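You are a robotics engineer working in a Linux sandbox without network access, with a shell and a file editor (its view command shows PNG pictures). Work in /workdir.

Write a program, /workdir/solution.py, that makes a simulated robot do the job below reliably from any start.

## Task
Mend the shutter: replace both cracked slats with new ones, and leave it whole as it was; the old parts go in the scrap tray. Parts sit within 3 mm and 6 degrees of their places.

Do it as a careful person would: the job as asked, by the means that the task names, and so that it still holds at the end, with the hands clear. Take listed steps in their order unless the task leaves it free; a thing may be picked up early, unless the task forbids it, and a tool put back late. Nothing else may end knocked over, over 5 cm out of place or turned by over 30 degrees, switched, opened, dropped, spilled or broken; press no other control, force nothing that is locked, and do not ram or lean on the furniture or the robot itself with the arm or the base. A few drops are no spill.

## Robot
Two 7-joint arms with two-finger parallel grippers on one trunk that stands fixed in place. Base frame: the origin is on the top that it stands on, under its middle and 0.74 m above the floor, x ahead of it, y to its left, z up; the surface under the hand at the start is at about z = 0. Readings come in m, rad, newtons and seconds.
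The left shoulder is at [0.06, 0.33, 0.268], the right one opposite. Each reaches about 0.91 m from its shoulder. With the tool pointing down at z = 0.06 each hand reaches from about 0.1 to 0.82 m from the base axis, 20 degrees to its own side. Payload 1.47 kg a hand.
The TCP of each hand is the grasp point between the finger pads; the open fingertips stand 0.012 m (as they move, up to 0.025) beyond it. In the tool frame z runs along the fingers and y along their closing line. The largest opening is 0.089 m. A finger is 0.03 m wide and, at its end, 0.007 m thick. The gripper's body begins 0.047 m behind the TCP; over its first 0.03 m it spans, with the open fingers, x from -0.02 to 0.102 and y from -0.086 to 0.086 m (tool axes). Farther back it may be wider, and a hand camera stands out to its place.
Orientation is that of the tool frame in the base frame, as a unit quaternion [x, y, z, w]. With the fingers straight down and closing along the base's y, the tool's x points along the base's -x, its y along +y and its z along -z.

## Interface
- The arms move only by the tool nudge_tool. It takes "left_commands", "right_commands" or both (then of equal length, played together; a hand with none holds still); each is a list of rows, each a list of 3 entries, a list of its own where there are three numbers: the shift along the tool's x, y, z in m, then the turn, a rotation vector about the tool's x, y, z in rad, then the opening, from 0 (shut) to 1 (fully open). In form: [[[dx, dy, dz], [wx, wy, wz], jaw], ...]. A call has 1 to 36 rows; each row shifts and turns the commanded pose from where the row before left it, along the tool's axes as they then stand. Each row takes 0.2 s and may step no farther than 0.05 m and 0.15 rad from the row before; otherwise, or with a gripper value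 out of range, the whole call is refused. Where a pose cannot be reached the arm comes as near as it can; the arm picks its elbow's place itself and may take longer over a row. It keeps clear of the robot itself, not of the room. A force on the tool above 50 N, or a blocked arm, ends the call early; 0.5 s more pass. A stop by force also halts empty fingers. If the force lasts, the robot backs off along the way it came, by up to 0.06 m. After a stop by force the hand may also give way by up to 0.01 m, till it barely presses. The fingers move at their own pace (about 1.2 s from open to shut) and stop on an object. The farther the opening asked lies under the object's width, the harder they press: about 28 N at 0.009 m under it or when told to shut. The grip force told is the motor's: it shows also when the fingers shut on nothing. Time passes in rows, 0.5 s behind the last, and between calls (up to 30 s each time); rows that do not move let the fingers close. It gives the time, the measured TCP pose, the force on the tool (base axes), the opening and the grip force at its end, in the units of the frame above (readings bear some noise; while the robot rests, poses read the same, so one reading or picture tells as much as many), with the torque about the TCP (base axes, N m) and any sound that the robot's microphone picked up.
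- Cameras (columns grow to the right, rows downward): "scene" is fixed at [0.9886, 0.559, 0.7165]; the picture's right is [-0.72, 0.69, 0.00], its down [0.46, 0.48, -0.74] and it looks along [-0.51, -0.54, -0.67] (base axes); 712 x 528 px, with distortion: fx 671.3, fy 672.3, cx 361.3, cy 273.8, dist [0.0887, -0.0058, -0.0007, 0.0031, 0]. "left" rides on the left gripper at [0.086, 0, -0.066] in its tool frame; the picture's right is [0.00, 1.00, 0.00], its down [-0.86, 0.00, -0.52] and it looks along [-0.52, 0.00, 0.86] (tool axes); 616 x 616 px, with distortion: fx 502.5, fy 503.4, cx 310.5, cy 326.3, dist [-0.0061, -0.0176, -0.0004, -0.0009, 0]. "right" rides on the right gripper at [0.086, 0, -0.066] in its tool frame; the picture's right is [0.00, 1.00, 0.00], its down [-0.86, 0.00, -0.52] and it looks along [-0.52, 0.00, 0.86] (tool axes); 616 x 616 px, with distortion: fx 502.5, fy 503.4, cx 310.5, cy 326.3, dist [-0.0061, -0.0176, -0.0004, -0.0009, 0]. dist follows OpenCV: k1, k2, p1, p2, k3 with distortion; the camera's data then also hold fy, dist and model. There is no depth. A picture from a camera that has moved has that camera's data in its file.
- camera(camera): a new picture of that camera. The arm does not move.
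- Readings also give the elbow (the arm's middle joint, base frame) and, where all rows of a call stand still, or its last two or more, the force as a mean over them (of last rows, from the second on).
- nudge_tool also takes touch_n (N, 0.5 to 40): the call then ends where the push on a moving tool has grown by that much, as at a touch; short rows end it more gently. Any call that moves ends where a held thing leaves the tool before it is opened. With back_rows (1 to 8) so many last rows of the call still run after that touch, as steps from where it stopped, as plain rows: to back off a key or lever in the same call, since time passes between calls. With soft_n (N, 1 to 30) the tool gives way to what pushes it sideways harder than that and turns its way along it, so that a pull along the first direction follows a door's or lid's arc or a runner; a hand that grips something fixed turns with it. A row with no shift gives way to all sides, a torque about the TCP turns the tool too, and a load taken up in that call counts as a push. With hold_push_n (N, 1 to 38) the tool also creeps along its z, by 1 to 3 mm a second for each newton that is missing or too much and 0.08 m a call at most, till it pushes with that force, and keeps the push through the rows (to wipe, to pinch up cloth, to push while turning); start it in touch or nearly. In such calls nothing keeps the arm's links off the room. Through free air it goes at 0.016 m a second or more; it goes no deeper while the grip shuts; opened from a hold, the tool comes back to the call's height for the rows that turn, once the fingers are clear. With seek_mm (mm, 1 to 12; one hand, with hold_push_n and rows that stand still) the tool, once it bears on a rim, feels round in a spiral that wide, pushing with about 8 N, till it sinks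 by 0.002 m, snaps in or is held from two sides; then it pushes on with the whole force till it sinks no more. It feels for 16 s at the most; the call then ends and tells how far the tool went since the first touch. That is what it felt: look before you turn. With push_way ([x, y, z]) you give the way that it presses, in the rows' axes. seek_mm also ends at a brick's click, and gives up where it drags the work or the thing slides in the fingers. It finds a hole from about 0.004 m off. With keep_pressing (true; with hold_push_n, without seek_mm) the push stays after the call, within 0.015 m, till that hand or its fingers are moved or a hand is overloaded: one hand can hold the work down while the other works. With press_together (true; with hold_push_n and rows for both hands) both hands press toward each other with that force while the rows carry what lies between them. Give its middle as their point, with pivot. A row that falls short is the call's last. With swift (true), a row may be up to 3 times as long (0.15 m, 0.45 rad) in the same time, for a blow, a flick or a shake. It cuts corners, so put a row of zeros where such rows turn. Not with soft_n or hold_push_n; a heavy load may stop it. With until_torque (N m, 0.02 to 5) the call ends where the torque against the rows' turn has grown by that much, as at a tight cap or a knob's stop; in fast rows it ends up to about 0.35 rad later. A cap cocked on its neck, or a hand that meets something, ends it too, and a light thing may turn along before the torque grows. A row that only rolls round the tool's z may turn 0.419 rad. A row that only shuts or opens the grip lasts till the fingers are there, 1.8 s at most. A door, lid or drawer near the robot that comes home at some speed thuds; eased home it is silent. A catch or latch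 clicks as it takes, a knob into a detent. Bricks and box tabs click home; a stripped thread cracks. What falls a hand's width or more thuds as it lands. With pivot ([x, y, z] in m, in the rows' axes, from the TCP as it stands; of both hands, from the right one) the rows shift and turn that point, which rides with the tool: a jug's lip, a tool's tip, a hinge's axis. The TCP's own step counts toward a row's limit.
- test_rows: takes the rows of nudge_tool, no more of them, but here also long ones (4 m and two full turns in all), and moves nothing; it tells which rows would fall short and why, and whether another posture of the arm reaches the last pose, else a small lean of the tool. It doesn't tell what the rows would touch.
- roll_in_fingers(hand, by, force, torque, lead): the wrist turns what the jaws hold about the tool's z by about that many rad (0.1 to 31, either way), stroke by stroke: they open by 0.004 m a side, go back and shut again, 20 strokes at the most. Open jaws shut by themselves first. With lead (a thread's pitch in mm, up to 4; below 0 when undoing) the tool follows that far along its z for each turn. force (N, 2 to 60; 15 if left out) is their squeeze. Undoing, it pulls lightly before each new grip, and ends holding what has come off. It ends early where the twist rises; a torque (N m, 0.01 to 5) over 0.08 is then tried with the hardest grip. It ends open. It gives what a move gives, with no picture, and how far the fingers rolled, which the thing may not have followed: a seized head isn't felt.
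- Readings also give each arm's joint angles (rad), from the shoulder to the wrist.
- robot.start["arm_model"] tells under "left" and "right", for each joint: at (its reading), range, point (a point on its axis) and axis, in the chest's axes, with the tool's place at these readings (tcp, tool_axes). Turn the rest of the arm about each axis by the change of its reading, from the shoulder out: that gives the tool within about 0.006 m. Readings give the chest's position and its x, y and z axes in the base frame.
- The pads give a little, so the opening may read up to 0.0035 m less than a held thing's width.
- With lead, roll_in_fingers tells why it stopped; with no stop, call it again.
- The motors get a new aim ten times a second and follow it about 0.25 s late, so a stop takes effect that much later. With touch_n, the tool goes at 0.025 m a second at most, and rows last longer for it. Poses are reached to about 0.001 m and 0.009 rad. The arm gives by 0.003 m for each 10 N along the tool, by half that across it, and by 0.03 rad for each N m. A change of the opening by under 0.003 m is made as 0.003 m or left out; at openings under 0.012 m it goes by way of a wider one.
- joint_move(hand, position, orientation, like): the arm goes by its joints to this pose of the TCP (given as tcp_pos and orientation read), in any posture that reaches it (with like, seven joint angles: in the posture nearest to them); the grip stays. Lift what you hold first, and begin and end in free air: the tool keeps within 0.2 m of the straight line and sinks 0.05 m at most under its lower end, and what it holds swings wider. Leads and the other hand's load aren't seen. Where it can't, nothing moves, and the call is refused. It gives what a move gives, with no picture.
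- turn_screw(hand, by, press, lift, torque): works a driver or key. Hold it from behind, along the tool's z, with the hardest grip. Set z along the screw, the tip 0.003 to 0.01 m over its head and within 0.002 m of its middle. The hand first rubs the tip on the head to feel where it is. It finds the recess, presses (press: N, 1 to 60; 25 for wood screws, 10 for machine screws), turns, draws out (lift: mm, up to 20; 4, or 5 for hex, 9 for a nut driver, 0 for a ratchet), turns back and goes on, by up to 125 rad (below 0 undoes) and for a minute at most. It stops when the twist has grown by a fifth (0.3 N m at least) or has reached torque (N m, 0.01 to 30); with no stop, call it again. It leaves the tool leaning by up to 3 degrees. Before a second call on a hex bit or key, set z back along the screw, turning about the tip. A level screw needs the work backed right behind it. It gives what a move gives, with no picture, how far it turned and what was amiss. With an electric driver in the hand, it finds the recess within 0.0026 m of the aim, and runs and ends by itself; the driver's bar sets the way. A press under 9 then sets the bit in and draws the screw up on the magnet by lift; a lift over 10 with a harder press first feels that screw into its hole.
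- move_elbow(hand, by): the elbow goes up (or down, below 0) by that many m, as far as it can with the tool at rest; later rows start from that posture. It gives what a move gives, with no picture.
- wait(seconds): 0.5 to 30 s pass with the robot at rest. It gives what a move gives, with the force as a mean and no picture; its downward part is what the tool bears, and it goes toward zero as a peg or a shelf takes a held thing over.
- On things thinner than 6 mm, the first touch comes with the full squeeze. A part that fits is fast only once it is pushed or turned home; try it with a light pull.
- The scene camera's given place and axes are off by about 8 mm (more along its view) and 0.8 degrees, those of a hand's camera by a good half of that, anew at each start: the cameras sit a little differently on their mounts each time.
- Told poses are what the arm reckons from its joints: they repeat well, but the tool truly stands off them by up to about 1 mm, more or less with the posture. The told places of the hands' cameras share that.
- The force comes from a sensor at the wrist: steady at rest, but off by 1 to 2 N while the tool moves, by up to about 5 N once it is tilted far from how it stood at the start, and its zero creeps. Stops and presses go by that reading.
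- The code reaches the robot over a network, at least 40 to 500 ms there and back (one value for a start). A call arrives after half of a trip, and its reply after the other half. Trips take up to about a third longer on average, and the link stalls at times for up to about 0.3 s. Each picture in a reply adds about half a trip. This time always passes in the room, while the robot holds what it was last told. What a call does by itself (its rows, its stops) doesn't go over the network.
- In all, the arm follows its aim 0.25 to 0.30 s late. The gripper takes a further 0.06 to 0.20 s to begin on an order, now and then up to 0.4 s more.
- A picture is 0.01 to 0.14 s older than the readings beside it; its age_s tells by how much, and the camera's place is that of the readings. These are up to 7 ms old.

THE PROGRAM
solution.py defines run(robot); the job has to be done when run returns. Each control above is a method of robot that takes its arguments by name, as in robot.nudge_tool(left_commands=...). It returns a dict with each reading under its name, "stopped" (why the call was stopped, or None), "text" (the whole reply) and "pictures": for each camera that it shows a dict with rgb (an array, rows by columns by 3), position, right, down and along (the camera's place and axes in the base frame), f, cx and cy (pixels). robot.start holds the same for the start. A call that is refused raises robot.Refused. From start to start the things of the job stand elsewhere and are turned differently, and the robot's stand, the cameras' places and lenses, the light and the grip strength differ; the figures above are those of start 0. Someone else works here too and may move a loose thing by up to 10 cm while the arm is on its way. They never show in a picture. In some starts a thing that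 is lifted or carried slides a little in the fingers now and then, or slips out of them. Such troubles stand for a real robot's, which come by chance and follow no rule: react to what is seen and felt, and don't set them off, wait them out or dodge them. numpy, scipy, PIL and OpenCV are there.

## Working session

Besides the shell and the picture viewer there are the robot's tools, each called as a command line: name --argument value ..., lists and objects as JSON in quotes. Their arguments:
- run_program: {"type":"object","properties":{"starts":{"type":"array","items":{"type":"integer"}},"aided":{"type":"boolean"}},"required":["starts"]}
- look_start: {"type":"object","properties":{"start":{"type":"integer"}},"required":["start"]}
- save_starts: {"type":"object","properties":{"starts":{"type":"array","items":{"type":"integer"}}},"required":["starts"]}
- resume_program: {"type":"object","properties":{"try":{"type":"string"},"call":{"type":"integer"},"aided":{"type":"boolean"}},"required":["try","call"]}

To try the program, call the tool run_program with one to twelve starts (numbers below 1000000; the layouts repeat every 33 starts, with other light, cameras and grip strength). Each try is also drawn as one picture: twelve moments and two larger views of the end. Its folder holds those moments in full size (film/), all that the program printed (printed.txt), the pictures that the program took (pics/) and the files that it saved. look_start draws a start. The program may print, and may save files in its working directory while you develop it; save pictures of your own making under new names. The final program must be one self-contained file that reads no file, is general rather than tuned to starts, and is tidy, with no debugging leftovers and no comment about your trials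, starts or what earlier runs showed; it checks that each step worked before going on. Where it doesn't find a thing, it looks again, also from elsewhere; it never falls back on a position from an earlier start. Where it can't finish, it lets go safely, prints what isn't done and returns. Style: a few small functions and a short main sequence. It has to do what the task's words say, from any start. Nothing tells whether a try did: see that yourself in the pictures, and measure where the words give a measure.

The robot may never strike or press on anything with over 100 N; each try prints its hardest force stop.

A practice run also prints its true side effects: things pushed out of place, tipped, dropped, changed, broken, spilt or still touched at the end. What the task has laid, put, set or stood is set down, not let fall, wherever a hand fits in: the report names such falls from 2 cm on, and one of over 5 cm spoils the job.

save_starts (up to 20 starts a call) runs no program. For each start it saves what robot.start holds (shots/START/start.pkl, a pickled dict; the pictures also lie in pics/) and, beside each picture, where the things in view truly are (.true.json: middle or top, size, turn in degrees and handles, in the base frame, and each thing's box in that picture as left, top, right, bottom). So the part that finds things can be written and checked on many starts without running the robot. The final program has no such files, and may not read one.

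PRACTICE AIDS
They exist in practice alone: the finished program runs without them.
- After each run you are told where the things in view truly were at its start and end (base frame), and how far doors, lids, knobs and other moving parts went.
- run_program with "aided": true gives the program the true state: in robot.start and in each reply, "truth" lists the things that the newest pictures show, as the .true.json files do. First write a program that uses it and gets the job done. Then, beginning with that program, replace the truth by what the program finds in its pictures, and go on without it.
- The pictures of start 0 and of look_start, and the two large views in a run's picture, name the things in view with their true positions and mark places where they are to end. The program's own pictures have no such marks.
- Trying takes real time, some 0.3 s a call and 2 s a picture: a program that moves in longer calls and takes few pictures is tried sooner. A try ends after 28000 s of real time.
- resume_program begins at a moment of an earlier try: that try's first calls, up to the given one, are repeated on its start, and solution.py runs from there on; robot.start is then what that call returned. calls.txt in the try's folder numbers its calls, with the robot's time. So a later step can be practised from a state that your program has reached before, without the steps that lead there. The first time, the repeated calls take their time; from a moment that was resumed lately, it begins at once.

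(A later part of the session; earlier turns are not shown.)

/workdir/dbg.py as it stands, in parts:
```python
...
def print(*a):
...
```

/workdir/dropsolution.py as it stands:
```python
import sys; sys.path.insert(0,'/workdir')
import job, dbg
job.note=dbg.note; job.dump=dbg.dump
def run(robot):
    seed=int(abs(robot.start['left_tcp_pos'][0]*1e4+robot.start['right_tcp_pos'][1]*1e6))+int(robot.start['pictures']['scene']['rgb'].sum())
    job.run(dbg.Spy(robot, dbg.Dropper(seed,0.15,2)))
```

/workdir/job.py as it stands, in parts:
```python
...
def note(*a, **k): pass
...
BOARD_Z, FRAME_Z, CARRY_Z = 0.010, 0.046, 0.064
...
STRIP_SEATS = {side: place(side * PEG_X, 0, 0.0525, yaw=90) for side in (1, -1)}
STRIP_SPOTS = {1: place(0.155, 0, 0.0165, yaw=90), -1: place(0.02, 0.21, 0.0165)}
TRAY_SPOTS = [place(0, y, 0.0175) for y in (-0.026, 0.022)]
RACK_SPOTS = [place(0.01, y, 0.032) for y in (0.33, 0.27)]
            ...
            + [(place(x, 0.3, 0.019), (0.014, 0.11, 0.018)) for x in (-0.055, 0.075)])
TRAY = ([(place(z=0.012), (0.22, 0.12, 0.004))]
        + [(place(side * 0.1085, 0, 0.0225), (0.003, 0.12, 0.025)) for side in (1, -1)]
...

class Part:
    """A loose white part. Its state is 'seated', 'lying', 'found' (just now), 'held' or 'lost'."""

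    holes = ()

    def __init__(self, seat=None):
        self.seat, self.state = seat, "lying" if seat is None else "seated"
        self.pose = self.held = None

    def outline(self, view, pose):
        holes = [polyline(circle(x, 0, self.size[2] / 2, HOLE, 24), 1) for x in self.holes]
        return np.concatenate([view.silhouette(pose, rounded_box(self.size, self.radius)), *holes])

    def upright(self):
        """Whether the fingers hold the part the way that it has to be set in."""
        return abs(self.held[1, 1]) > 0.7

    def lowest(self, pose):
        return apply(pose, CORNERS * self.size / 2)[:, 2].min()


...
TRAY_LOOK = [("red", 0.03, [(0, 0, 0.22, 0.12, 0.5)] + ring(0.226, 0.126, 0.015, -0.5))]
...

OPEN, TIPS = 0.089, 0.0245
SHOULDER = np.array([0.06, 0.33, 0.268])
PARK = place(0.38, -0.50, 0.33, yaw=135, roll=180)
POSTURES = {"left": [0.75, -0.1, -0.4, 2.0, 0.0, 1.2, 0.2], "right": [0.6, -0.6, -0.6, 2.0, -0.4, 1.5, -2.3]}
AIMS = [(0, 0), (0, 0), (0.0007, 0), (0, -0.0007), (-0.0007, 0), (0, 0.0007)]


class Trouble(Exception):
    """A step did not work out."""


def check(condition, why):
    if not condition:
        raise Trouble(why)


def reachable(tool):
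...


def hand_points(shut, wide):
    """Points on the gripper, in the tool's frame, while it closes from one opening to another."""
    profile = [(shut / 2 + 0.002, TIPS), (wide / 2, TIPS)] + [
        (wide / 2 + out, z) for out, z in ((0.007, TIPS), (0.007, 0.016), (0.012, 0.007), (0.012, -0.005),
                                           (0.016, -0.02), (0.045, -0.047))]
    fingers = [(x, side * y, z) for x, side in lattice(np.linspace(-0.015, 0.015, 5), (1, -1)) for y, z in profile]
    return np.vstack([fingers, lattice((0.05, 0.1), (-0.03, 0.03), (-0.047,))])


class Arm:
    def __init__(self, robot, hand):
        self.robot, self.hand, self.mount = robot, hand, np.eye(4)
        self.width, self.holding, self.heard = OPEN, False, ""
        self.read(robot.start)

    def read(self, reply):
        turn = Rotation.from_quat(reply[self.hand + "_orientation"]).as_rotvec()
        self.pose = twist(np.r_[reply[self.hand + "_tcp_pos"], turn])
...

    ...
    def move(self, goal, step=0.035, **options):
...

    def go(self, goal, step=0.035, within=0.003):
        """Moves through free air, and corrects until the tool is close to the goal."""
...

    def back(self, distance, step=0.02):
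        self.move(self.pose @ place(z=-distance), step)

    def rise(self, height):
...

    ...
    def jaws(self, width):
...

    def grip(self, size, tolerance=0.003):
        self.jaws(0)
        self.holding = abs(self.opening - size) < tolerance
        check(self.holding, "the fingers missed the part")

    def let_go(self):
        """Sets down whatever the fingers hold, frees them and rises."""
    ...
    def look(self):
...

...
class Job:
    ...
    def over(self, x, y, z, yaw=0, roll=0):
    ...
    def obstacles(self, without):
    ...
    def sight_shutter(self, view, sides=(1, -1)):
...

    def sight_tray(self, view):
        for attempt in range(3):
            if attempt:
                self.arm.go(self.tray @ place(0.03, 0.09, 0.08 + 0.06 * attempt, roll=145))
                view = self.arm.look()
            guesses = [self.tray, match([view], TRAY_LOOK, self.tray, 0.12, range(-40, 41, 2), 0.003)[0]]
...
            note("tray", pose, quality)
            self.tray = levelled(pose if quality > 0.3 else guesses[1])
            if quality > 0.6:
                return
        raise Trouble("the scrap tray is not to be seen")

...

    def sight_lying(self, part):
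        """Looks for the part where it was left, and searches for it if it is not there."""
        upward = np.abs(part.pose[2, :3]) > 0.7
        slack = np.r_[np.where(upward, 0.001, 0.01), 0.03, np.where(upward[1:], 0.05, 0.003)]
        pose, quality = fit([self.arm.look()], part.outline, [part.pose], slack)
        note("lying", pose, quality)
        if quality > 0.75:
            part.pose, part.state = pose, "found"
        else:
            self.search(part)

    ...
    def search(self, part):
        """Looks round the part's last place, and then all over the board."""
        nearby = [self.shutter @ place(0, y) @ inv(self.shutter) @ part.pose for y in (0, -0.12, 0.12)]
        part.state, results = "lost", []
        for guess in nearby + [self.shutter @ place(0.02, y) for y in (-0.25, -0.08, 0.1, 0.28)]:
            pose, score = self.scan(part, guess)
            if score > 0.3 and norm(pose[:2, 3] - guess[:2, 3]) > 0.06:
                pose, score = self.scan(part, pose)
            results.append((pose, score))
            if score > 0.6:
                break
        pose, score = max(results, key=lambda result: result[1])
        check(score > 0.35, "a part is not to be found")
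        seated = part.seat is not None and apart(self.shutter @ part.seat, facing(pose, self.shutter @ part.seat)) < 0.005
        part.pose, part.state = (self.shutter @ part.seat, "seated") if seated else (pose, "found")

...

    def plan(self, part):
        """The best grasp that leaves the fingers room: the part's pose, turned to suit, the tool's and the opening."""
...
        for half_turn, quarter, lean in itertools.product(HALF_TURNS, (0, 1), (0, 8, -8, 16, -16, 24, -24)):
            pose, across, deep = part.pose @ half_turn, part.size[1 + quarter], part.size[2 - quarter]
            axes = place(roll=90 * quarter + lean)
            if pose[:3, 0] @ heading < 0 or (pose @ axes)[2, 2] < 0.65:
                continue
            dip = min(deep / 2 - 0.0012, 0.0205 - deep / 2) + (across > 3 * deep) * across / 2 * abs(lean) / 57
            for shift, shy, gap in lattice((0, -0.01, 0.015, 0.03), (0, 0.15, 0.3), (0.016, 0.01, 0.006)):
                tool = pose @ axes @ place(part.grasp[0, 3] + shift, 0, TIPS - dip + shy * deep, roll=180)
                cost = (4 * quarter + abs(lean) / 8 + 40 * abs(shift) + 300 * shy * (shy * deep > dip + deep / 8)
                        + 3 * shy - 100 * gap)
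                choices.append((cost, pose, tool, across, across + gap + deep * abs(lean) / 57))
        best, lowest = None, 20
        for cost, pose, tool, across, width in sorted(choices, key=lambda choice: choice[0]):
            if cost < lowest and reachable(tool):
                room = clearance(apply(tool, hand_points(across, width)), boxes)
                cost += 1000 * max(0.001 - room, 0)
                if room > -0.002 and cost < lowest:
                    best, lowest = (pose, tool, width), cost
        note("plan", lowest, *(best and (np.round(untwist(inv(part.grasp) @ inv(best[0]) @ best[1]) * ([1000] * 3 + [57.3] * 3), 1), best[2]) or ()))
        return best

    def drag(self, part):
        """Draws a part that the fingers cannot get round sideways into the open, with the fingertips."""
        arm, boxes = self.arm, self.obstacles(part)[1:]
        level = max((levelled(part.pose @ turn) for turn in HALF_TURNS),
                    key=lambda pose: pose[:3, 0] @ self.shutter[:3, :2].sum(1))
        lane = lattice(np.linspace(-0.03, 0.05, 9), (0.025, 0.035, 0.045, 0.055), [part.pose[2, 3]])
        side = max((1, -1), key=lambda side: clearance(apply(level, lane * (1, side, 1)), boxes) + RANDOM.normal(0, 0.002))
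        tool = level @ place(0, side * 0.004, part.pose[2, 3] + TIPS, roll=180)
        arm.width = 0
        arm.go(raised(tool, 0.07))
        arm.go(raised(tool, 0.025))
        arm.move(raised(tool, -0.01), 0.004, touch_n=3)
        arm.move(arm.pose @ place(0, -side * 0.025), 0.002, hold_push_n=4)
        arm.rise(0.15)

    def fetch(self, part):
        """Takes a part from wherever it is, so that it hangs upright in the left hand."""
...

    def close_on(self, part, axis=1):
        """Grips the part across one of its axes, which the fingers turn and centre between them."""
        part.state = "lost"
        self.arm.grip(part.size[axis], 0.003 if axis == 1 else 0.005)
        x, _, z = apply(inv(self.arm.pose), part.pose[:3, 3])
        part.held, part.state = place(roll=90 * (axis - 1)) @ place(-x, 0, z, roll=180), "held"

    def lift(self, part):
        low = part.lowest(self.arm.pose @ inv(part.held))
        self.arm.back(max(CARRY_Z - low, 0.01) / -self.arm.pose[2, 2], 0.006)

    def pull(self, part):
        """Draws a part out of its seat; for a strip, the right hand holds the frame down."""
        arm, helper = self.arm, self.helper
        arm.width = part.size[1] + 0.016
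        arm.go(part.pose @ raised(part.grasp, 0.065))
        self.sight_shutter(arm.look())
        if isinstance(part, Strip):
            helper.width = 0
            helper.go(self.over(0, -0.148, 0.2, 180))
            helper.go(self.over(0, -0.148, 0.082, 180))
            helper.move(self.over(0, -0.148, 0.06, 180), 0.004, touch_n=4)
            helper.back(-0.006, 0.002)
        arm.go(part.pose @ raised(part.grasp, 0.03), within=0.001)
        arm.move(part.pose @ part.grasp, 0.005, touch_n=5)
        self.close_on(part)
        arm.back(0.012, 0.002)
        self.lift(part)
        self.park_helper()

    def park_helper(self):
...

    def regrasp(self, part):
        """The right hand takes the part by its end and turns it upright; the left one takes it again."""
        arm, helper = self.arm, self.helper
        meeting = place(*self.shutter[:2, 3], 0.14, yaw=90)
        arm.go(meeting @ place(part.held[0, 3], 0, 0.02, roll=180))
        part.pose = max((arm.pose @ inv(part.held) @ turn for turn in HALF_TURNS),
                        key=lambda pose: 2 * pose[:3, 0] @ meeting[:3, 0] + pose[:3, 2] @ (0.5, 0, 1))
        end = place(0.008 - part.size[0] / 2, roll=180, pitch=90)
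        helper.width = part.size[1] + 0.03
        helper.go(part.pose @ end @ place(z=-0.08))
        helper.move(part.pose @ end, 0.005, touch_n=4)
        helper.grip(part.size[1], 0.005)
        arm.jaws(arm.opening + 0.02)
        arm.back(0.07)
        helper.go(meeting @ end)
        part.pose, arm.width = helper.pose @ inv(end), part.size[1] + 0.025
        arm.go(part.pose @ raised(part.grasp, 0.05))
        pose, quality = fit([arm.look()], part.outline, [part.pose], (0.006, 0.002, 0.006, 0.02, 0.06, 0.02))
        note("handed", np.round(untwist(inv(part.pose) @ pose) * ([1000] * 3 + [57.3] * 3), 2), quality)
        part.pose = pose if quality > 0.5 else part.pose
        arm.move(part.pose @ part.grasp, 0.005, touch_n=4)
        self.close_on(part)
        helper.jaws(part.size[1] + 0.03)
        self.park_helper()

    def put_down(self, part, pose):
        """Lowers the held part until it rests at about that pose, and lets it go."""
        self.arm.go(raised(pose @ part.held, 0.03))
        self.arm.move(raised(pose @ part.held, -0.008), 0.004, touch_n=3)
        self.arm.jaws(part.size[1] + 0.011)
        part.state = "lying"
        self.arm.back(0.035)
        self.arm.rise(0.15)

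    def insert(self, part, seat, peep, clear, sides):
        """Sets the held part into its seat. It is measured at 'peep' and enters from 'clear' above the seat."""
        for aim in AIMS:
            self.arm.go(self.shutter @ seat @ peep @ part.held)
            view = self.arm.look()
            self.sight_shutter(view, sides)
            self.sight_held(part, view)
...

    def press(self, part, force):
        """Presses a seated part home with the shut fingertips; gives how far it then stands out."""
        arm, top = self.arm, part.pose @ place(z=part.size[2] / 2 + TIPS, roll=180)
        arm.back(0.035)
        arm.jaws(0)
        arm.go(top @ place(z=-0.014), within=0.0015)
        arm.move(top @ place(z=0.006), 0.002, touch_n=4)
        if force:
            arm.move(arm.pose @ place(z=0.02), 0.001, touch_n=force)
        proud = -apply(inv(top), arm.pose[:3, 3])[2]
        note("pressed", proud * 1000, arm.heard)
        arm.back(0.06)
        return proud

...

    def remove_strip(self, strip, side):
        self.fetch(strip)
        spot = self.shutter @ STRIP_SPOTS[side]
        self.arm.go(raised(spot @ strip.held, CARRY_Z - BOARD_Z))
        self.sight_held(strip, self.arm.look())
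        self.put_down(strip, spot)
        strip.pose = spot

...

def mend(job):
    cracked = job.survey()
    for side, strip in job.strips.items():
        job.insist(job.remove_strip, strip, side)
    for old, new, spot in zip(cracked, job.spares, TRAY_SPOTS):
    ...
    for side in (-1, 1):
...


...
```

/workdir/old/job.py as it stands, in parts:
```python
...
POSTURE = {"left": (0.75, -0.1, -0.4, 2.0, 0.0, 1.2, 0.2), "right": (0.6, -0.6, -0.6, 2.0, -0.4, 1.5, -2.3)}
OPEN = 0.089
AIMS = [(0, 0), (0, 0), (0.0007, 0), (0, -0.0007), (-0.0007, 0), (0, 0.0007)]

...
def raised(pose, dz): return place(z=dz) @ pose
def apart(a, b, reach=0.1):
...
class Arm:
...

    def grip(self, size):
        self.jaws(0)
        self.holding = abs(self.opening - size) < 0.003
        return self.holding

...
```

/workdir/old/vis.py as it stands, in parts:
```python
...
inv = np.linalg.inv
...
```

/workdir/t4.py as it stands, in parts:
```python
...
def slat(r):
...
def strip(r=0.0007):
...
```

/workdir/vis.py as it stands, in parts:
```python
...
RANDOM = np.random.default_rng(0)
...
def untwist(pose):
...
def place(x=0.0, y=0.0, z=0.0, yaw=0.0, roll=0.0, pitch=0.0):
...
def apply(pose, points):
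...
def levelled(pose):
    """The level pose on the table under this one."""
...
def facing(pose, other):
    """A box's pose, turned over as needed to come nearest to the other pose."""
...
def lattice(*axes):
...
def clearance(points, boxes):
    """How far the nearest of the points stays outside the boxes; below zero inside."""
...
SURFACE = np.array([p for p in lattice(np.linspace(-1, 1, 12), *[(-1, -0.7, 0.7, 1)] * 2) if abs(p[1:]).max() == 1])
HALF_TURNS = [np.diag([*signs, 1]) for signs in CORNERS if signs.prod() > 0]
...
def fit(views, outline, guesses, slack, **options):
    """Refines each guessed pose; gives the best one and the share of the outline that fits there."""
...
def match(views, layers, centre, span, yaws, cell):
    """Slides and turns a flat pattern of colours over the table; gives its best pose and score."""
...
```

View /workdir/v/h.png

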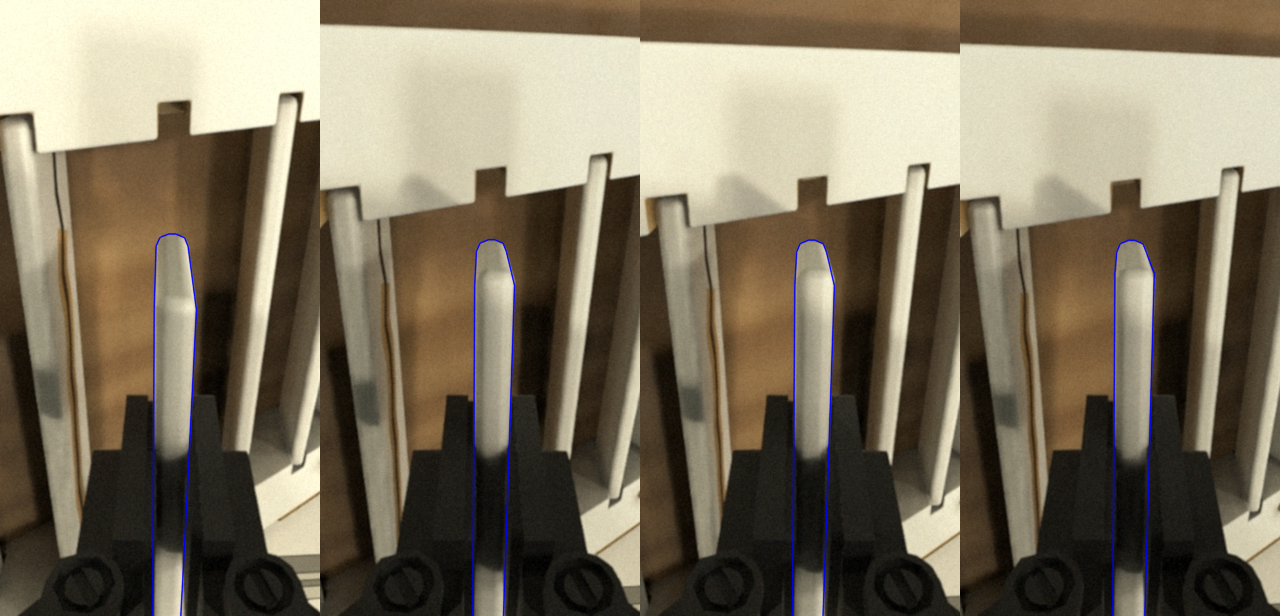

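```bash
cd /workdir && python - <<'EOF'
s=open('job.py').read()
def rep(a,b):
    global s
    assert s.count(a)==1,(s.count(a),a)
    s=s.replace(a,b)
def between(a,b): return s[s.index(a):s.index(b)]
rep("-1: place(0.02, 0.21, 0.0165)}","-1: place(0.008, 0.21, 0.0165)}")
rep("TRAY_SPOTS = [place(0, y, 0.0175) for y in (-0.026, 0.022)]","TRAY_SPOTS = [place(0, y, 0.0175, roll=-90) for y in (-0.021, 0.021)]")
rep(between("TRAY = (","class Part:"),'''TRAY = ([(place(z=0.004), (0.22, 0.12, 0.02))]
        + [(place(side * 0.1085, 0, 0.0225), (0.004, 0.12, 0.025)) for side in (1, -1)]
        + [(place(0, side * 0.0585, 0.0225), (0.22, 0.004, 0.025)) for side in (1, -1)])


''')
rep('''        self.pose = self.held = None
''','''        self.pose, self.held, self.tries, self.misses = None, None, 0, 0
''')
rep("OPEN, TIPS = 0.089, 0.0245\n","OPEN = 0.089\n")
rep("AIMS = [(0, 0), (0, 0), (0.0007, 0), (0, -0.0007), (-0.0007, 0), (0, 0.0007)]\n","")
rep(between("def hand_points(","class Arm:"),'''def tips(opening):
    """How far the fingertips stand beyond the TCP."""
    return 0.0245 - 0.0125 * (opening / OPEN) ** 2


def hand_points(shut, wide):
    """Points in the tool's frame that the gripper passes while it closes from one opening to another."""
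    layers = [(tips(shut), 0.007), (tips(shut) - 0.006, 0.0135), (0.008, 0.0135), (-0.01, 0.014)]
    profile = [(y, z) for z, thick in layers for y in np.arange(wide / 2 + thick, shut / 2 + 0.001, -0.002)]
    profile += [(wide / 2 + 0.02, -0.025), (wide / 2 + 0.045, -0.047)]
    fingers = [(x, side * y, z) for x, side in lattice(np.linspace(-0.015, 0.015, 5), (1, -1)) for y, z in profile]
    return np.vstack([fingers, lattice((0.05, 0.1), (-0.03, 0.03), (-0.047,))])


''')
rep('''    def grip(self, size, tolerance=0.003):
        self.jaws(0)
        self.holding = abs(self.opening - size) < tolerance
''','''    def grip(self, size):
        self.jaws(0)
        self.holding = -0.0035 < self.opening - size < 0.0012
''')
rep('''    def back(self, distance, step=0.02):
        self.move(self.pose @ place(z=-distance), step)
''','''    def back(self, distance, step=0.02, **options):
        self.move(self.pose @ place(z=-distance), step, **options)
''')
rep(between("    def sight_tray(","    def sight_lying("),'''    def sight_tray(self):
        """Looks at the tray, from farther off if need be; gives the view."""
        for height in (0.1, 0.17, 0.24):
            self.arm.go(self.tray @ place(0.02, 0.03 + 0.7 * height, height, roll=145))
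            view = self.arm.look()
            guesses = [self.tray, match([view], TRAY_LOOK, self.tray, 0.12, range(-40, 41, 2), 0.003)[0]]
            pose, quality = fit([view], tray_outline, guesses, (0.01, 0.01, 0.001, 0.002, 0.002, 0.1), tone="red")
            note("tray", pose, quality)
            if quality > 0.3:
                self.tray = levelled(pose)
            if quality > 0.6:
                return view
        raise Trouble("the scrap tray is not to be seen")

    def sight_gripped(self, part, view, guess):
        """The pose of a part between the fingers of either hand, where it may have slid."""
        slack = (0.004, 0.001, 0.004, 0.01, 0.05, 0.01) if abs(guess[2, 2]) > 0.7 else (0.004, 0.003, 0.001) + (0.03,) * 3
        pose, quality = fit([view], part.outline, [guess @ place(x) for x in (0, 0.008, -0.008, 0.016, -0.016)], slack)
        note("held", np.round(untwist(inv(guess) @ pose) * ([1000] * 3 + [57.3] * 3), 2), quality)
        check(quality > 0.5, "the part is not to be seen in the fingers")
        return pose

    def sight_held(self, part, view):
        part.held = inv(self.sight_gripped(part, view, self.arm.pose @ inv(part.held))) @ self.arm.pose

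''')
rep('''        upward = np.abs(part.pose[2, :3]) > 0.7
''','''        upward = np.abs(part.pose[2, :3]) > 0.7
''')
rep(between("    def plan(self","    def close_on("),'''    def plan(self, part):
        """The best grasp that leaves the fingers room: the part's pose, turned to suit, the tool's and the opening."""
        heading, boxes, choices = self.shutter[:3, :2].sum(1), self.obstacles(part), []
        for half_turn, quarter, lean in itertools.product(HALF_TURNS, (0, 1), (0, 8, -8, 16, -16, 24, -24)):
            pose, across, deep = part.pose @ half_turn, part.size[1 + quarter], part.size[2 - quarter]
            axes = place(roll=90 * quarter + lean)
            if pose[:3, 0] @ heading < 0 or (pose @ axes)[2, 2] < 0.65:
                continue
            dip = min(0.35 * deep, 0.0205 - deep / 2) + (across > 3 * deep) * across / 2 * abs(lean) / 57
            for shift, shy, gap in lattice((0, -0.01, 0.015, 0.03), (0, 0.15, 0.3), (0.016, 0.01, 0.006)):
                tool = pose @ axes @ place(part.grasp[0, 3] + shift, 0, tips(across) - dip + shy * deep, roll=180)
                cost = 4 * quarter + abs(lean) / 8 + 40 * abs(shift) + shy * (3 if deep > 0.01 else 30) - 100 * gap
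                choices.append((cost, pose, tool, across, across + gap + deep * abs(lean) / 57))
        best, lowest = None, 12
        for cost, pose, tool, across, width in sorted(choices, key=lambda choice: choice[0]):
            if cost < lowest and reachable(tool):
                room = clearance(apply(raised(tool, 0.002), hand_points(across, width)), boxes)
                cost += 1000 * max(0.0015 - room, 0)
                if room > -0.0005 and cost < lowest:
                    best, lowest = (pose, tool, width), cost
        note("plan", lowest, *(best and (np.round(untwist(inv(part.grasp) @ inv(best[0]) @ best[1]) * ([1000] * 3 + [57.3] * 3), 1), best[2]) or ()))
        return best

    def drag(self, part):
        """Draws a part that the fingers cannot get round sideways into the open, with the fingertips."""
        arm, boxes = self.arm, self.obstacles(part)
        level = levelled(facing(part.pose, self.shutter @ place(yaw=45)))
        body = apply(part.pose, SURFACE * part.size / 2)
        body = body[body[:, 2] >= part.pose[2, 3]] + (0, 0, 0.001)

        def room(side):
            blocked = (way for way in np.arange(0.008, 0.06, 0.002)
                       if clearance(body + side * way * level[:3, 1], boxes) < 0)
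            return next(blocked, 0.06) + RANDOM.normal(0, 0.001)

        way, side = max((room(side), side) for side in (1, -1))
        tool = level @ place(0, side * 0.004, part.pose[2, 3] + tips(0), roll=180)
        arm.width = 0
        arm.go(raised(tool, 0.08))
        arm.go(raised(tool, 0.03))
        arm.move(raised(tool, -0.008), 0.004, touch_n=3)
        arm.move(arm.pose @ place(0, -side * max(0.55 * way, 0.012)), 0.002, hold_push_n=4)
        arm.rise(0.15)

    def fetch(self, part):
        """Takes a part in the left hand, from wherever it is, and lifts it clear of the work."""
        if part.state == "lying":
            self.arm.width = part.size[1] + 0.016
            self.arm.go(raised(levelled(part.pose) @ part.grasp, 0.13))
            self.sight_lying(part)
        if part.state == "seated":
            self.pull(part)
        if part.state == "found":
            self.pick(part)
        self.lift(part)
        self.park_helper()

    def pick(self, part):
        part.misses += 1
        grasp = self.plan(part) if part.misses % 3 else None
        if grasp is None:
            self.drag(part)
            raise Trouble("the fingers have no room round the part")
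        part.pose, tool, self.arm.width = grasp
        self.arm.go(tool @ place(z=-0.08))
        self.arm.go(tool @ place(z=-0.025), within=0.0015)
        self.arm.move(tool, 0.004, touch_n=4)
        check(apart(self.arm.pose, tool) < 0.006, "the fingers met something")
        if self.arm.stopped:
            self.arm.back(0.0015)
        self.close_on(part, 1 if abs(tool[:3, 1] @ part.pose[:3, 1]) > 0.7 else 2)
        part.misses = 0

''')
rep("self.arm.grip(part.size[axis], 0.003 if axis == 1 else 0.005)","self.arm.grip(part.size[axis])")
rep(between("    def lift(","    def pull("),'''    def lift(self, part):
        low = part.lowest(self.arm.pose @ inv(part.held))
        self.arm.back(max(CARRY_Z - low, 0.002) / -self.arm.pose[2, 2], 0.005, touch_n=6)
        if self.arm.stopped:
            part.pose, part.state = self.arm.pose @ inv(part.held), "lost"
            raise Trouble("the part is caught")

''')
rep('''        arm.back(0.012, 0.002)
        self.lift(part)
        self.park_helper()
''','''        arm.back(0.012, 0.002)
''')
rep("arm.go(part.pose @ raised(part.grasp, 0.03), within=0.001)","arm.go(part.pose @ raised(part.grasp, 0.03), within=0.0015)")
rep(between("    def regrasp(","    def press("),'''    def regrasp(self, part):
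        """The right hand takes the part by its end and turns it upright; the left one takes it again."""
        arm, helper = self.arm, self.helper
        meeting = place(*self.shutter[:2, 3], 0.14, yaw=90)
        arm.go(meeting @ place(part.held[0, 3], 0, 0.02, roll=180))
        self.sight_held(part, arm.look())
        part.pose = facing(arm.pose @ inv(part.held), meeting @ place(roll=60))
        end = place(0.008 - part.size[0] / 2, roll=180, pitch=90)
        helper.width = part.size[1] + 0.03
        helper.go(part.pose @ end @ place(z=-0.08))
        helper.move(part.pose @ end, 0.005, touch_n=4)
        helper.grip(part.size[1])
        part.state = "lost"
        arm.jaws(arm.opening + 0.02)
        arm.back(0.07)
        helper.go(meeting @ end)
        part.pose, arm.width = helper.pose @ inv(end), part.size[1] + 0.025
        arm.go(part.pose @ raised(part.grasp, 0.05))
        part.pose = self.sight_gripped(part, arm.look(), part.pose)
        arm.move(part.pose @ part.grasp, 0.005, touch_n=4)
        self.close_on(part)
        helper.jaws(part.size[1] + 0.03)
        self.park_helper()

    def square_up(self, slat):
        """Presses the held slat's edge onto the frame's rail, so that it lies level in the fingers."""
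        x, rest = slat.held[0, 3], FRAME_Z + slat.size[2] / 2
        self.arm.go(self.over(x, 0.147, rest + 0.06))
        self.arm.move(self.over(x, 0.147, rest + 0.005), 0.003, touch_n=12)
        slat.held = place(x, 0, apply(inv(self.shutter), self.arm.pose[:3, 3])[2] - rest, roll=180)
        self.arm.back(0.03)

    def put_down(self, part, pose):
        """Lowers the held part until it rests at about that pose, and lets it go."""
        self.arm.go(raised(pose @ part.held, 0.035))
        self.arm.move(raised(pose @ part.held, -0.008), 0.004, touch_n=3)
        self.arm.jaws(self.arm.opening + (0.011 if part.upright() else 0.005))
        part.pose, part.state = pose, "lying"
        self.arm.back(0.035)
        self.arm.rise(0.15)

    def line_up(self, part, peep, sides):
        """Holds the part near its seat and measures both in one picture; gives the seat's pose."""
        self.arm.go(self.shutter @ part.seat @ peep @ part.held)
        view = self.arm.look()
        self.sight_shutter(view, sides)
        self.sight_held(part, view)
        return self.shutter @ part.seat

    def sink(self, part, seat, step, force, leeway):
        """Lowers the held part into its seat and lets it go there; tells whether it went in."""
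        self.arm.move(seat @ place(z=-0.004) @ part.held, step, touch_n=force)
        note("in", untwist(inv(seat) @ self.arm.pose @ inv(part.held)) * 1000)
        if (inv(seat) @ self.arm.pose @ inv(part.held))[2, 3] > leeway:
            return False
        self.arm.jaws(part.size[1] + 0.013)
        part.pose, part.state = self.shutter @ part.seat, "seated"
        return True

    def slot_in(self, slat):
        """Enters the slat's far end into its groove, moves it up to the groove's bottom and swings the near end in."""
        seat = self.line_up(slat, place(-0.008, 0, 0.06), (1, -1))
        corner = place(*slat.size / 2 * (1, 0, -1))
        for x, z, pitch in ((-0.0018, 0.046, 4), (-0.0018, 0.032, 4), (0.0013, 0.031, 4), (0.0013, 0.027, 0)):
            tool = seat @ place(x, 0, z) @ corner @ place(pitch=pitch) @ inv(corner) @ slat.held
            if z > 0.04:
                self.arm.go(tool, within=0.001)
            else:
                self.arm.move(tool, 0.002, touch_n=8)
        if not self.sink(slat, seat, 0.004, 8, 0.007):
            self.arm.go(seat @ place(z=0.07) @ slat.held, 0.008)
            raise Trouble("the slat does not enter its grooves")

    def peg_on(self, strip, side):
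        """Sets the strip's holes on the pegs; where they miss, measures again and aims a little aside."""
        for aside in [(0, 0)] * 2 + RANDOM.normal(0, 0.0006, (3, 2)).tolist():
            seat = self.line_up(strip, place(0, 0.04 * side, 0.02), (side,)) @ place(*aside)
            self.arm.go(seat @ place(z=0.02) @ strip.held)
            self.arm.go(seat @ place(z=0.013) @ strip.held, within=0.0006)
            if self.sink(strip, seat, 0.0013, 5, 0.004):
                return
            self.arm.go(seat @ place(z=0.02) @ strip.held, 0.01)
        raise Trouble("the strip does not go on its pegs")

''')
rep("part.size[2] / 2 + TIPS, roll=180)","part.size[2] / 2 + tips(0), roll=180)")
rep(between("    def remove_strip(","def mend("),'''    def fetch_upright(self, part):
        self.fetch(part)
        if not part.upright():
            self.regrasp(part)

    def remove_strip(self, strip, side):
        self.fetch_upright(strip)
        spot = self.shutter @ STRIP_SPOTS[side]
        self.arm.go(raised(spot @ strip.held, CARRY_Z - BOARD_Z))
        self.sight_held(strip, self.arm.look())
        self.put_down(strip, spot)

    def in_tray(self, slat):
        ends = apply(inv(self.tray) @ slat.pose, [(x * slat.size[0] / 2, 0, 0) for x in (1, -1)])
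        return slat.state == "found" and (np.abs(ends) < (0.107, 0.052, 0.035)).all()

    def scrap_slat(self, slat, spot):
        if self.in_tray(slat):
            return
        self.fetch(slat)
        self.sight_held(slat, self.sight_tray())
        flat = self.tray @ spot
        leaning = flat @ place(0, 0.0015, -0.018, roll=55) @ place(z=0.018)
        self.put_down(slat, leaning if slat.upright() else flat)
        slat.pose = flat
        self.sight_lying(slat)
        check(self.in_tray(slat), "the old slat is not in the tray")

    def fit_slat(self, slat, seat):
        slat.seat = seat
        if slat.state != "seated":
            self.fetch_upright(slat)
            if slat.tries:
                self.square_up(slat)
            self.slot_in(slat)
        if not any(abs(self.press(slat, force)) < 0.003 for force in (0, 10)):
            slat.state = "lost"
            raise Trouble("the new slat is not down in its grooves")

    def fit_strip(self, strip, side):
        if strip.state == "held":
            self.remove_strip(strip, side)
        self.fetch_upright(strip)
        self.peg_on(strip, side)
        self.arm.heard = ""
        for force in (27, 35):
            self.press(strip, force)
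            if "snap" in self.arm.heard:
                return
        raise Trouble("the strip did not snap home")

    def insist(self, step, part, *arguments):
        """Runs a step on a part. After trouble, finds the part again and starts over."""
        for part.tries in range(10):
            try:
                if part.tries:
                    self.recover(part)
                return step(part, *arguments)
            except Trouble as trouble:
                note("TROUBLE", trouble)
                last = trouble
        raise last

    def recover(self, part):
        if part.state == "held" and self.arm.holding:
            return self.park_helper()
        if part.state == "held":
            part.pose = self.arm.pose @ inv(part.held)
        self.free_hands()
        if part.state != "seated":
            self.search(part)

    def free_hands(self):
        if not self.arm.holding:
            self.arm.let_go()
        self.park_helper()
        if self.arm.holding:
            self.arm.let_go()


''')
open('job.py','w').write(s)
EOF
python - <<'EOF'
import sys; sys.path.insert(0,'/workdir')
from job import *
np.set_printoptions(precision=4,suppress=True)
flat=TRAY_SPOTS[0]; print(flat @ place(0, 0.0015, -0.018, roll=55) @ place(z=0.018)); print(place(0,-0.021,0.0175)@place(0, -0.018, -0.0015, roll=-35) @ place(z=0.018))
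held=place(roll=90)@place(0.02,0,0.02,roll=180); print(flat@held)
print(hand_points(0.036,0.052).shape)
EOF
cp dropsolution.py solution.py
```

```text
[[ 1.      0.      0.      0.    ]
 [ 0.      0.8192  0.5736 -0.0287]
 [ 0.     -0.5736  0.8192  0.0307]
 [ 0.      0.      0.      1.    ]]
[[ 1.      0.      0.      0.    ]
 [ 0.      0.8192  0.5736 -0.0287]
 [ 0.     -0.5736  0.8192  0.0307]
 [ 0.      0.      0.      1.    ]]
[[ 1.      0.      0.      0.02  ]
 [ 0.     -1.     -0.     -0.021 ]
 [ 0.      0.     -1.      0.0375]
 [ 0.      0.      0.      1.    ]]
(434, 3)
```

```bash
cd /workdir && python - <<'EOF'
s=open('job.py').read()
def rep(a,b):
    global s
    assert s.count(a)==1,(s.count(a),a)
    s=s.replace(a,b)
rep('''    """A step did not work out."""

''','''    """A step did not work out."""


class Missing(Trouble):
    """A part is nowhere to be seen."""

''')
rep('''        check(score > 0.35, "a part is not to be found")
''','''        if score < 0.35:
            raise Missing("the part is not to be found")
''')
rep('''            except Trouble as trouble:
                note''','''            except Missing:
                raise
            except Trouble as trouble:
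                note''')
open('job.py','w').write(s)
EOF
python -c "import job"
```

```text
(no output)
```

run_program --starts '[4,6,7,10,12,15]' --aided true

```text
start 4: the program ran to its end; ended at 275 s after 178 calls; force stops 0; side effects: none; picture: runs/016_start4/film.png
truly, at the start (base frame, m): shutter slat middle [0.485, -0.09, 0.03], turned 90.0 degrees; shutter slat middle [0.485, -0.05, 0.03], turned 90.0 degrees; shutter slat middle [0.495, 0.28, 0.032], turned -174.0 degrees; shutter slat middle [0.495, 0.34, 0.032], turned -174.0 degrees; shutter slat middle [0.485, 0.07, 0.03], turned 90.0 degrees; shutter slat middle [0.485, 0.11, 0.03], turned 90.0 degrees; cover strip middle [0.574, 0.01, 0.053], turned 90.0 degrees; cover strip middle [0.396, 0.01, 0.053], turned 90.0 degrees; cracked slat middle [0.485, -0.01, 0.03], turned 90.0 degrees; cracked slat middle [0.485, 0.03, 0.03], turned 90.0 degrees; scrap tray top [0.495, -0.3, 0.014], turned 90.0 degrees; shutter leaflet middle [0.189, 0.014, 0.133], turned 84.0 degrees; shutter frame middle [0.483, 0.01, 0.033], turned 90.0 degrees; shutter work board middle [0.505, 0.01, 0.014], turned 90.0 degrees; scrap tray middle [0.495, -0.3, 0.023], turned 90.0 degrees
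truly, at the end (base frame, m): shutter slat middle [0.486, -0.09, 0.029], turned 90.0 degrees; shutter slat middle [0.486, -0.05, 0.029], turned 90.0 degrees; shutter slat middle [0.486, 0.03, 0.029], turned 90.0 degrees; shutter slat middle [0.486, -0.01, 0.029], turned 90.0 degrees; shutter slat middle [0.486, 0.07, 0.029], turned 90.0 degrees; shutter slat middle [0.486, 0.11, 0.029], turned 90.0 degrees; cover strip middle [0.575, 0.01, 0.053], turned 90.0 degrees; cover strip middle [0.397, 0.01, 0.053], turned 90.0 degrees; cracked slat middle [0.495, -0.328, 0.018], turned 92.0 degrees; cracked slat middle [0.495, -0.285, 0.018], turned 90.0 degrees; scrap tray top [0.496, -0.301, 0.014], turned 90.0 degrees; shutter frame middle [0.484, 0.01, 0.033], turned 90.0 degrees; shutter work board middle [0.505, 0.01, 0.014], turned 90.0 degrees; scrap tray middle [0.496, -0.301, 0.023], turned 90.0 degrees; shutter leaflet middle [0.189, 0.014, 0.133], turned 84.0 degrees

start 6: the program ran to its end; ended at 643 s after 365 calls; force stops 1, the hardest at 50 N; side effects: none; picture: runs/016_start6/film.png
truly, at the start (base frame, m): shutter slat middle [0.485, -0.04, 0.03], turned 90.0 degrees; shutter slat middle [0.485, 0.0, 0.03], turned 90.0 degrees; shutter slat middle [0.495, 0.33, 0.032], turned -174.0 degrees; shutter slat middle [0.495, 0.39, 0.032], turned -174.0 degrees; shutter slat middle [0.485, 0.12, 0.03], turned 90.0 degrees; shutter slat middle [0.485, 0.16, 0.03], turned 90.0 degrees; cover strip middle [0.574, 0.06, 0.053], turned 90.0 degrees; cover strip middle [0.396, 0.06, 0.053], turned 90.0 degrees; cracked slat middle [0.485, 0.04, 0.03], turned 90.0 degrees; cracked slat middle [0.485, 0.08, 0.03], turned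 90.0 degrees; scrap tray top [0.495, -0.25, 0.014], turned 90.0 degrees; shutter leaflet middle [0.229, -0.023, 0.133], turned 90.0 degrees; shutter frame middle [0.483, 0.06, 0.033], turned 90.0 degrees; shutter work board middle [0.505, 0.06, 0.014], turned 90.0 degrees; scrap tray middle [0.495, -0.25, 0.023], turned 90.0 degrees
truly, at the end (base frame, m): shutter slat middle [0.486, -0.04, 0.029], turned 90.0 degrees; shutter slat middle [0.485, 0.0, 0.029], turned 90.0 degrees; shutter slat middle [0.485, 0.08, 0.029], turned 90.0 degrees; shutter slat middle [0.485, 0.04, 0.029], turned 90.0 degrees; shutter slat middle [0.486, 0.12, 0.029], turned 90.0 degrees; shutter slat middle [0.486, 0.16, 0.029], turned 90.0 degrees; cover strip middle [0.575, 0.06, 0.053], turned 90.0 degrees; cover strip middle [0.397, 0.06, 0.053], turned 90.0 degrees; cracked slat middle [0.505, -0.287, 0.018], turned -86.0 degrees; cracked slat middle [0.5, -0.236, 0.018], turned -90.0 degrees; scrap tray top [0.496, -0.255, 0.014], turned 90.0 degrees; shutter frame middle [0.484, 0.06, 0.033], turned 90.0 degrees; shutter work board middle [0.505, 0.06, 0.014], turned 90.0 degrees; scrap tray middle [0.496, -0.255, 0.023], turned 90.0 degrees; shutter leaflet middle [0.209, -0.03, 0.133], turned 84.0 degrees

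start 7: the program ran to its end; ended at 158 s after 97 calls; force stops 0; side effects: none; picture: runs/016_start7/film.png
truly, at the start (base frame, m): shutter slat middle [0.485, -0.04, 0.03], turned 90.0 degrees; shutter slat middle [0.485, 0.0, 0.03], turned 90.0 degrees; shutter slat middle [0.495, 0.33, 0.032], turned -174.0 degrees; shutter slat middle [0.495, 0.39, 0.032], turned -174.0 degrees; shutter slat middle [0.485, 0.12, 0.03], turned 90.0 degrees; shutter slat middle [0.485, 0.16, 0.03], turned 90.0 degrees; cover strip middle [0.574, 0.06, 0.053], turned 90.0 degrees; cover strip middle [0.396, 0.06, 0.053], turned 90.0 degrees; cracked slat middle [0.485, 0.04, 0.03], turned 90.0 degrees; cracked slat middle [0.485, 0.08, 0.03], turned 90.0 degrees; scrap tray top [0.495, -0.25, 0.014], turned 90.0 degrees; scrap tray middle [0.495, -0.25, 0.023], turned 90.0 degrees; shutter frame middle [0.483, 0.06, 0.033], turned 90.0 degrees; shutter work board middle [0.505, 0.06, 0.014], turned 90.0 degrees; shutter leaflet middle [0.216, 0.054, 0.133], turned 87.0 degrees
truly, at the end (base frame, m): shutter slat middle [0.485, -0.04, 0.03], turned 90.0 degrees; shutter slat middle [0.485, 0.0, 0.03], turned 90.0 degrees; shutter slat middle [0.495, 0.33, 0.032], turned -173.0 degrees; shutter slat middle [0.495, 0.39, 0.032], turned -173.0 degrees; shutter slat middle [0.485, 0.12, 0.03], turned 90.0 degrees; shutter slat middle [0.485, 0.16, 0.03], turned 90.0 degrees; cover strip middle [0.639, 0.06, 0.017], turned 90.0 degrees; cover strip middle [0.403, 0.064, 0.057], turned 84.0 degrees; cracked slat middle [0.485, 0.04, 0.03], turned 90.0 degrees; cracked slat middle [0.485, 0.08, 0.03], turned 90.0 degrees; scrap tray top [0.495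, -0.25, 0.014], turned 90.0 degrees; shutter frame middle [0.482, 0.06, 0.033], turned 90.0 degrees; shutter work board middle [0.505, 0.06, 0.014], turned 90.0 degrees; shutter leaflet middle [0.216, 0.054, 0.133], turned 87.0 degrees; scrap tray middle [0.495, -0.25, 0.023], turned 90.0 degrees
NOT DONE: the part is not to be found

start 10: the program ran to its end; ended at 298 s after 176 calls; force stops 0; side effects: none; picture: runs/016_start10/film.png
truly, at the start (base frame, m): shutter slat middle [0.485, 0.06, 0.03], turned 90.0 degrees; shutter slat middle [0.485, 0.1, 0.03], turned 90.0 degrees; shutter slat middle [0.495, 0.43, 0.032], turned -174.0 degrees; shutter slat middle [0.495, 0.49, 0.032], turned -174.0 degrees; shutter slat middle [0.485, 0.22, 0.03], turned 90.0 degrees; shutter slat middle [0.485, 0.26, 0.03], turned 90.0 degrees; cover strip middle [0.574, 0.16, 0.053], turned 90.0 degrees; cover strip middle [0.396, 0.16, 0.053], turned 90.0 degrees; cracked slat middle [0.485, 0.14, 0.03], turned 90.0 degrees; cracked slat middle [0.485, 0.18, 0.03], turned 90.0 degrees; scrap tray top [0.495, -0.15, 0.014], turned 90.0 degrees; scrap tray middle [0.495, -0.15, 0.023], turned 90.0 degrees; shutter frame middle [0.483, 0.16, 0.033], turned 90.0 degrees; shutter leaflet middle [0.203, 0.052, 0.133], turned 85.0 degrees; shutter work board middle [0.505, 0.16, 0.014], turned 90.0 degrees
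truly, at the end (base frame, m): shutter slat middle [0.486, 0.059, 0.029], turned 90.0 degrees; shutter slat middle [0.486, 0.099, 0.029], turned 90.0 degrees; shutter slat middle [0.486, 0.179, 0.029], turned 90.0 degrees; shutter slat middle [0.486, 0.139, 0.029], turned 90.0 degrees; shutter slat middle [0.486, 0.219, 0.029], turned 90.0 degrees; shutter slat middle [0.486, 0.259, 0.029], turned 90.0 degrees; cover strip middle [0.575, 0.159, 0.053], turned 90.0 degrees; cover strip middle [0.397, 0.159, 0.053], turned 90.0 degrees; cracked slat middle [0.495, -0.177, 0.018], turned 92.0 degrees; cracked slat middle [0.496, -0.134, 0.018], turned 91.0 degrees; scrap tray top [0.496, -0.151, 0.014], turned 90.0 degrees; shutter frame middle [0.484, 0.159, 0.033], turned 90.0 degrees; shutter work board middle [0.505, 0.16, 0.014], turned 90.0 degrees; scrap tray middle [0.496, -0.151, 0.023], turned 90.0 degrees; shutter leaflet middle [0.203, 0.052, 0.133], turned 85.0 degrees

start 12: the program ran to its end; ended at 388 s after 252 calls; force stops 0; side effects: none; picture: runs/016_start12/film.png
truly, at the start (base frame, m): shutter slat middle [0.485, -0.04, 0.03], turned 90.0 degrees; shutter slat middle [0.485, 0.0, 0.03], turned 90.0 degrees; shutter slat middle [0.495, 0.33, 0.032], turned -174.0 degrees; shutter slat middle [0.495, 0.39, 0.032], turned -174.0 degrees; shutter slat middle [0.485, 0.12, 0.03], turned 90.0 degrees; shutter slat middle [0.485, 0.16, 0.03], turned 90.0 degrees; cover strip middle [0.574, 0.06, 0.053], turned 90.0 degrees; cover strip middle [0.396, 0.06, 0.053], turned 90.0 degrees; cracked slat middle [0.485, 0.04, 0.03], turned 90.0 degrees; cracked slat middle [0.485, 0.08, 0.03], turned 90.0 degrees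; scrap tray top [0.495, -0.25, 0.014], turned 90.0 degrees; shutter leaflet middle [0.18, 0.043, 0.133], turned 91.0 degrees; scrap tray middle [0.495, -0.25, 0.023], turned 90.0 degrees; shutter frame middle [0.482, 0.06, 0.033], turned 90.0 degrees; shutter work board middle [0.505, 0.06, 0.014], turned 90.0 degrees
truly, at the end (base frame, m): shutter slat middle [0.486, -0.04, 0.029], turned 90.0 degrees; shutter slat middle [0.486, 0.0, 0.029], turned 90.0 degrees; shutter slat middle [0.487, 0.08, 0.029], turned 90.0 degrees; shutter slat middle [0.486, 0.04, 0.029], turned 90.0 degrees; shutter slat middle [0.486, 0.12, 0.029], turned 90.0 degrees; shutter slat middle [0.486, 0.16, 0.029], turned 90.0 degrees; cover strip middle [0.575, 0.06, 0.053], turned 90.0 degrees; cover strip middle [0.397, 0.06, 0.053], turned 90.0 degrees; cracked slat middle [0.495, -0.214, 0.018], turned -91.0 degrees; cracked slat middle [0.496, -0.238, 0.022], turned 89.0 degrees; scrap tray top [0.496, -0.251, 0.014], turned 90.0 degrees; shutter frame middle [0.484, 0.06, 0.033], turned 90.0 degrees; shutter work board middle [0.505, 0.06, 0.014], turned 90.0 degrees; scrap tray middle [0.496, -0.251, 0.023], turned 90.0 degrees; shutter leaflet middle [0.191, 0.043, 0.133], turned 92.0 degrees

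start 15: the program ran to its end; ended at 342 s after 213 calls; force stops 0; side effects: none; picture: runs/016_start15/film.png
truly, at the start (base frame, m): shutter slat middle [0.315, -0.018, 0.03], turned 45.0 degrees; shutter slat middle [0.343, 0.011, 0.03], turned 45.0 degrees; shutter slat middle [0.583, 0.237, 0.032], turned 141.0 degrees; shutter slat middle [0.626, 0.279, 0.032], turned 141.0 degrees; shutter slat middle [0.428, 0.096, 0.03], turned 45.0 degrees; shutter slat middle [0.456, 0.124, 0.03], turned 45.0 degrees; cover strip middle [0.448, -0.01, 0.053], turned 45.0 degrees; cover strip middle [0.322, 0.116, 0.053], turned 45.0 degrees; cracked slat middle [0.371, 0.039, 0.03], turned 45.0 degrees; cracked slat middle [0.4, 0.067, 0.03], turned 45.0 degrees; scrap tray top [0.173, -0.173, 0.014], turned 45.0 degrees; shutter leaflet middle [0.256, 0.296, 0.133], turned 45.0 degrees; washing tub middle [0.523, 0.643, 0.05], turned 45.0 degrees; shutter frame middle [0.384, 0.055, 0.033], turned 45.0 degrees; shutter work board middle [0.4, 0.039, 0.014], turned 45.0 degrees
truly, at the end (base frame, m): shutter slat middle [0.316, -0.018, 0.029], turned 45.0 degrees; shutter slat middle [0.344, 0.01, 0.029], turned 45.0 degrees; shutter slat middle [0.4, 0.067, 0.029], turned 45.0 degrees; shutter slat middle [0.373, 0.038, 0.029], turned 45.0 degrees; shutter slat middle [0.429, 0.095, 0.029], turned 45.0 degrees; shutter slat middle [0.457, 0.123, 0.029], turned 45.0 degrees; cover strip middle [0.45, -0.01, 0.053], turned 45.0 degrees; cover strip middle [0.324, 0.116, 0.053], turned 45.0 degrees; cracked slat middle [0.149, -0.195, 0.018], turned 47.0 degrees; cracked slat middle [0.181, -0.163, 0.018], turned 47.0 degrees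; scrap tray top [0.173, -0.173, 0.014], turned 45.0 degrees; shutter frame middle [0.385, 0.055, 0.033], turned 45.0 degrees; shutter work board middle [0.4, 0.039, 0.014], turned 45.0 degrees; shutter leaflet middle [0.256, 0.296, 0.133], turned 45.0 degrees; scrap tray middle [0.173, -0.173, 0.023], turned 45.0 degrees
```

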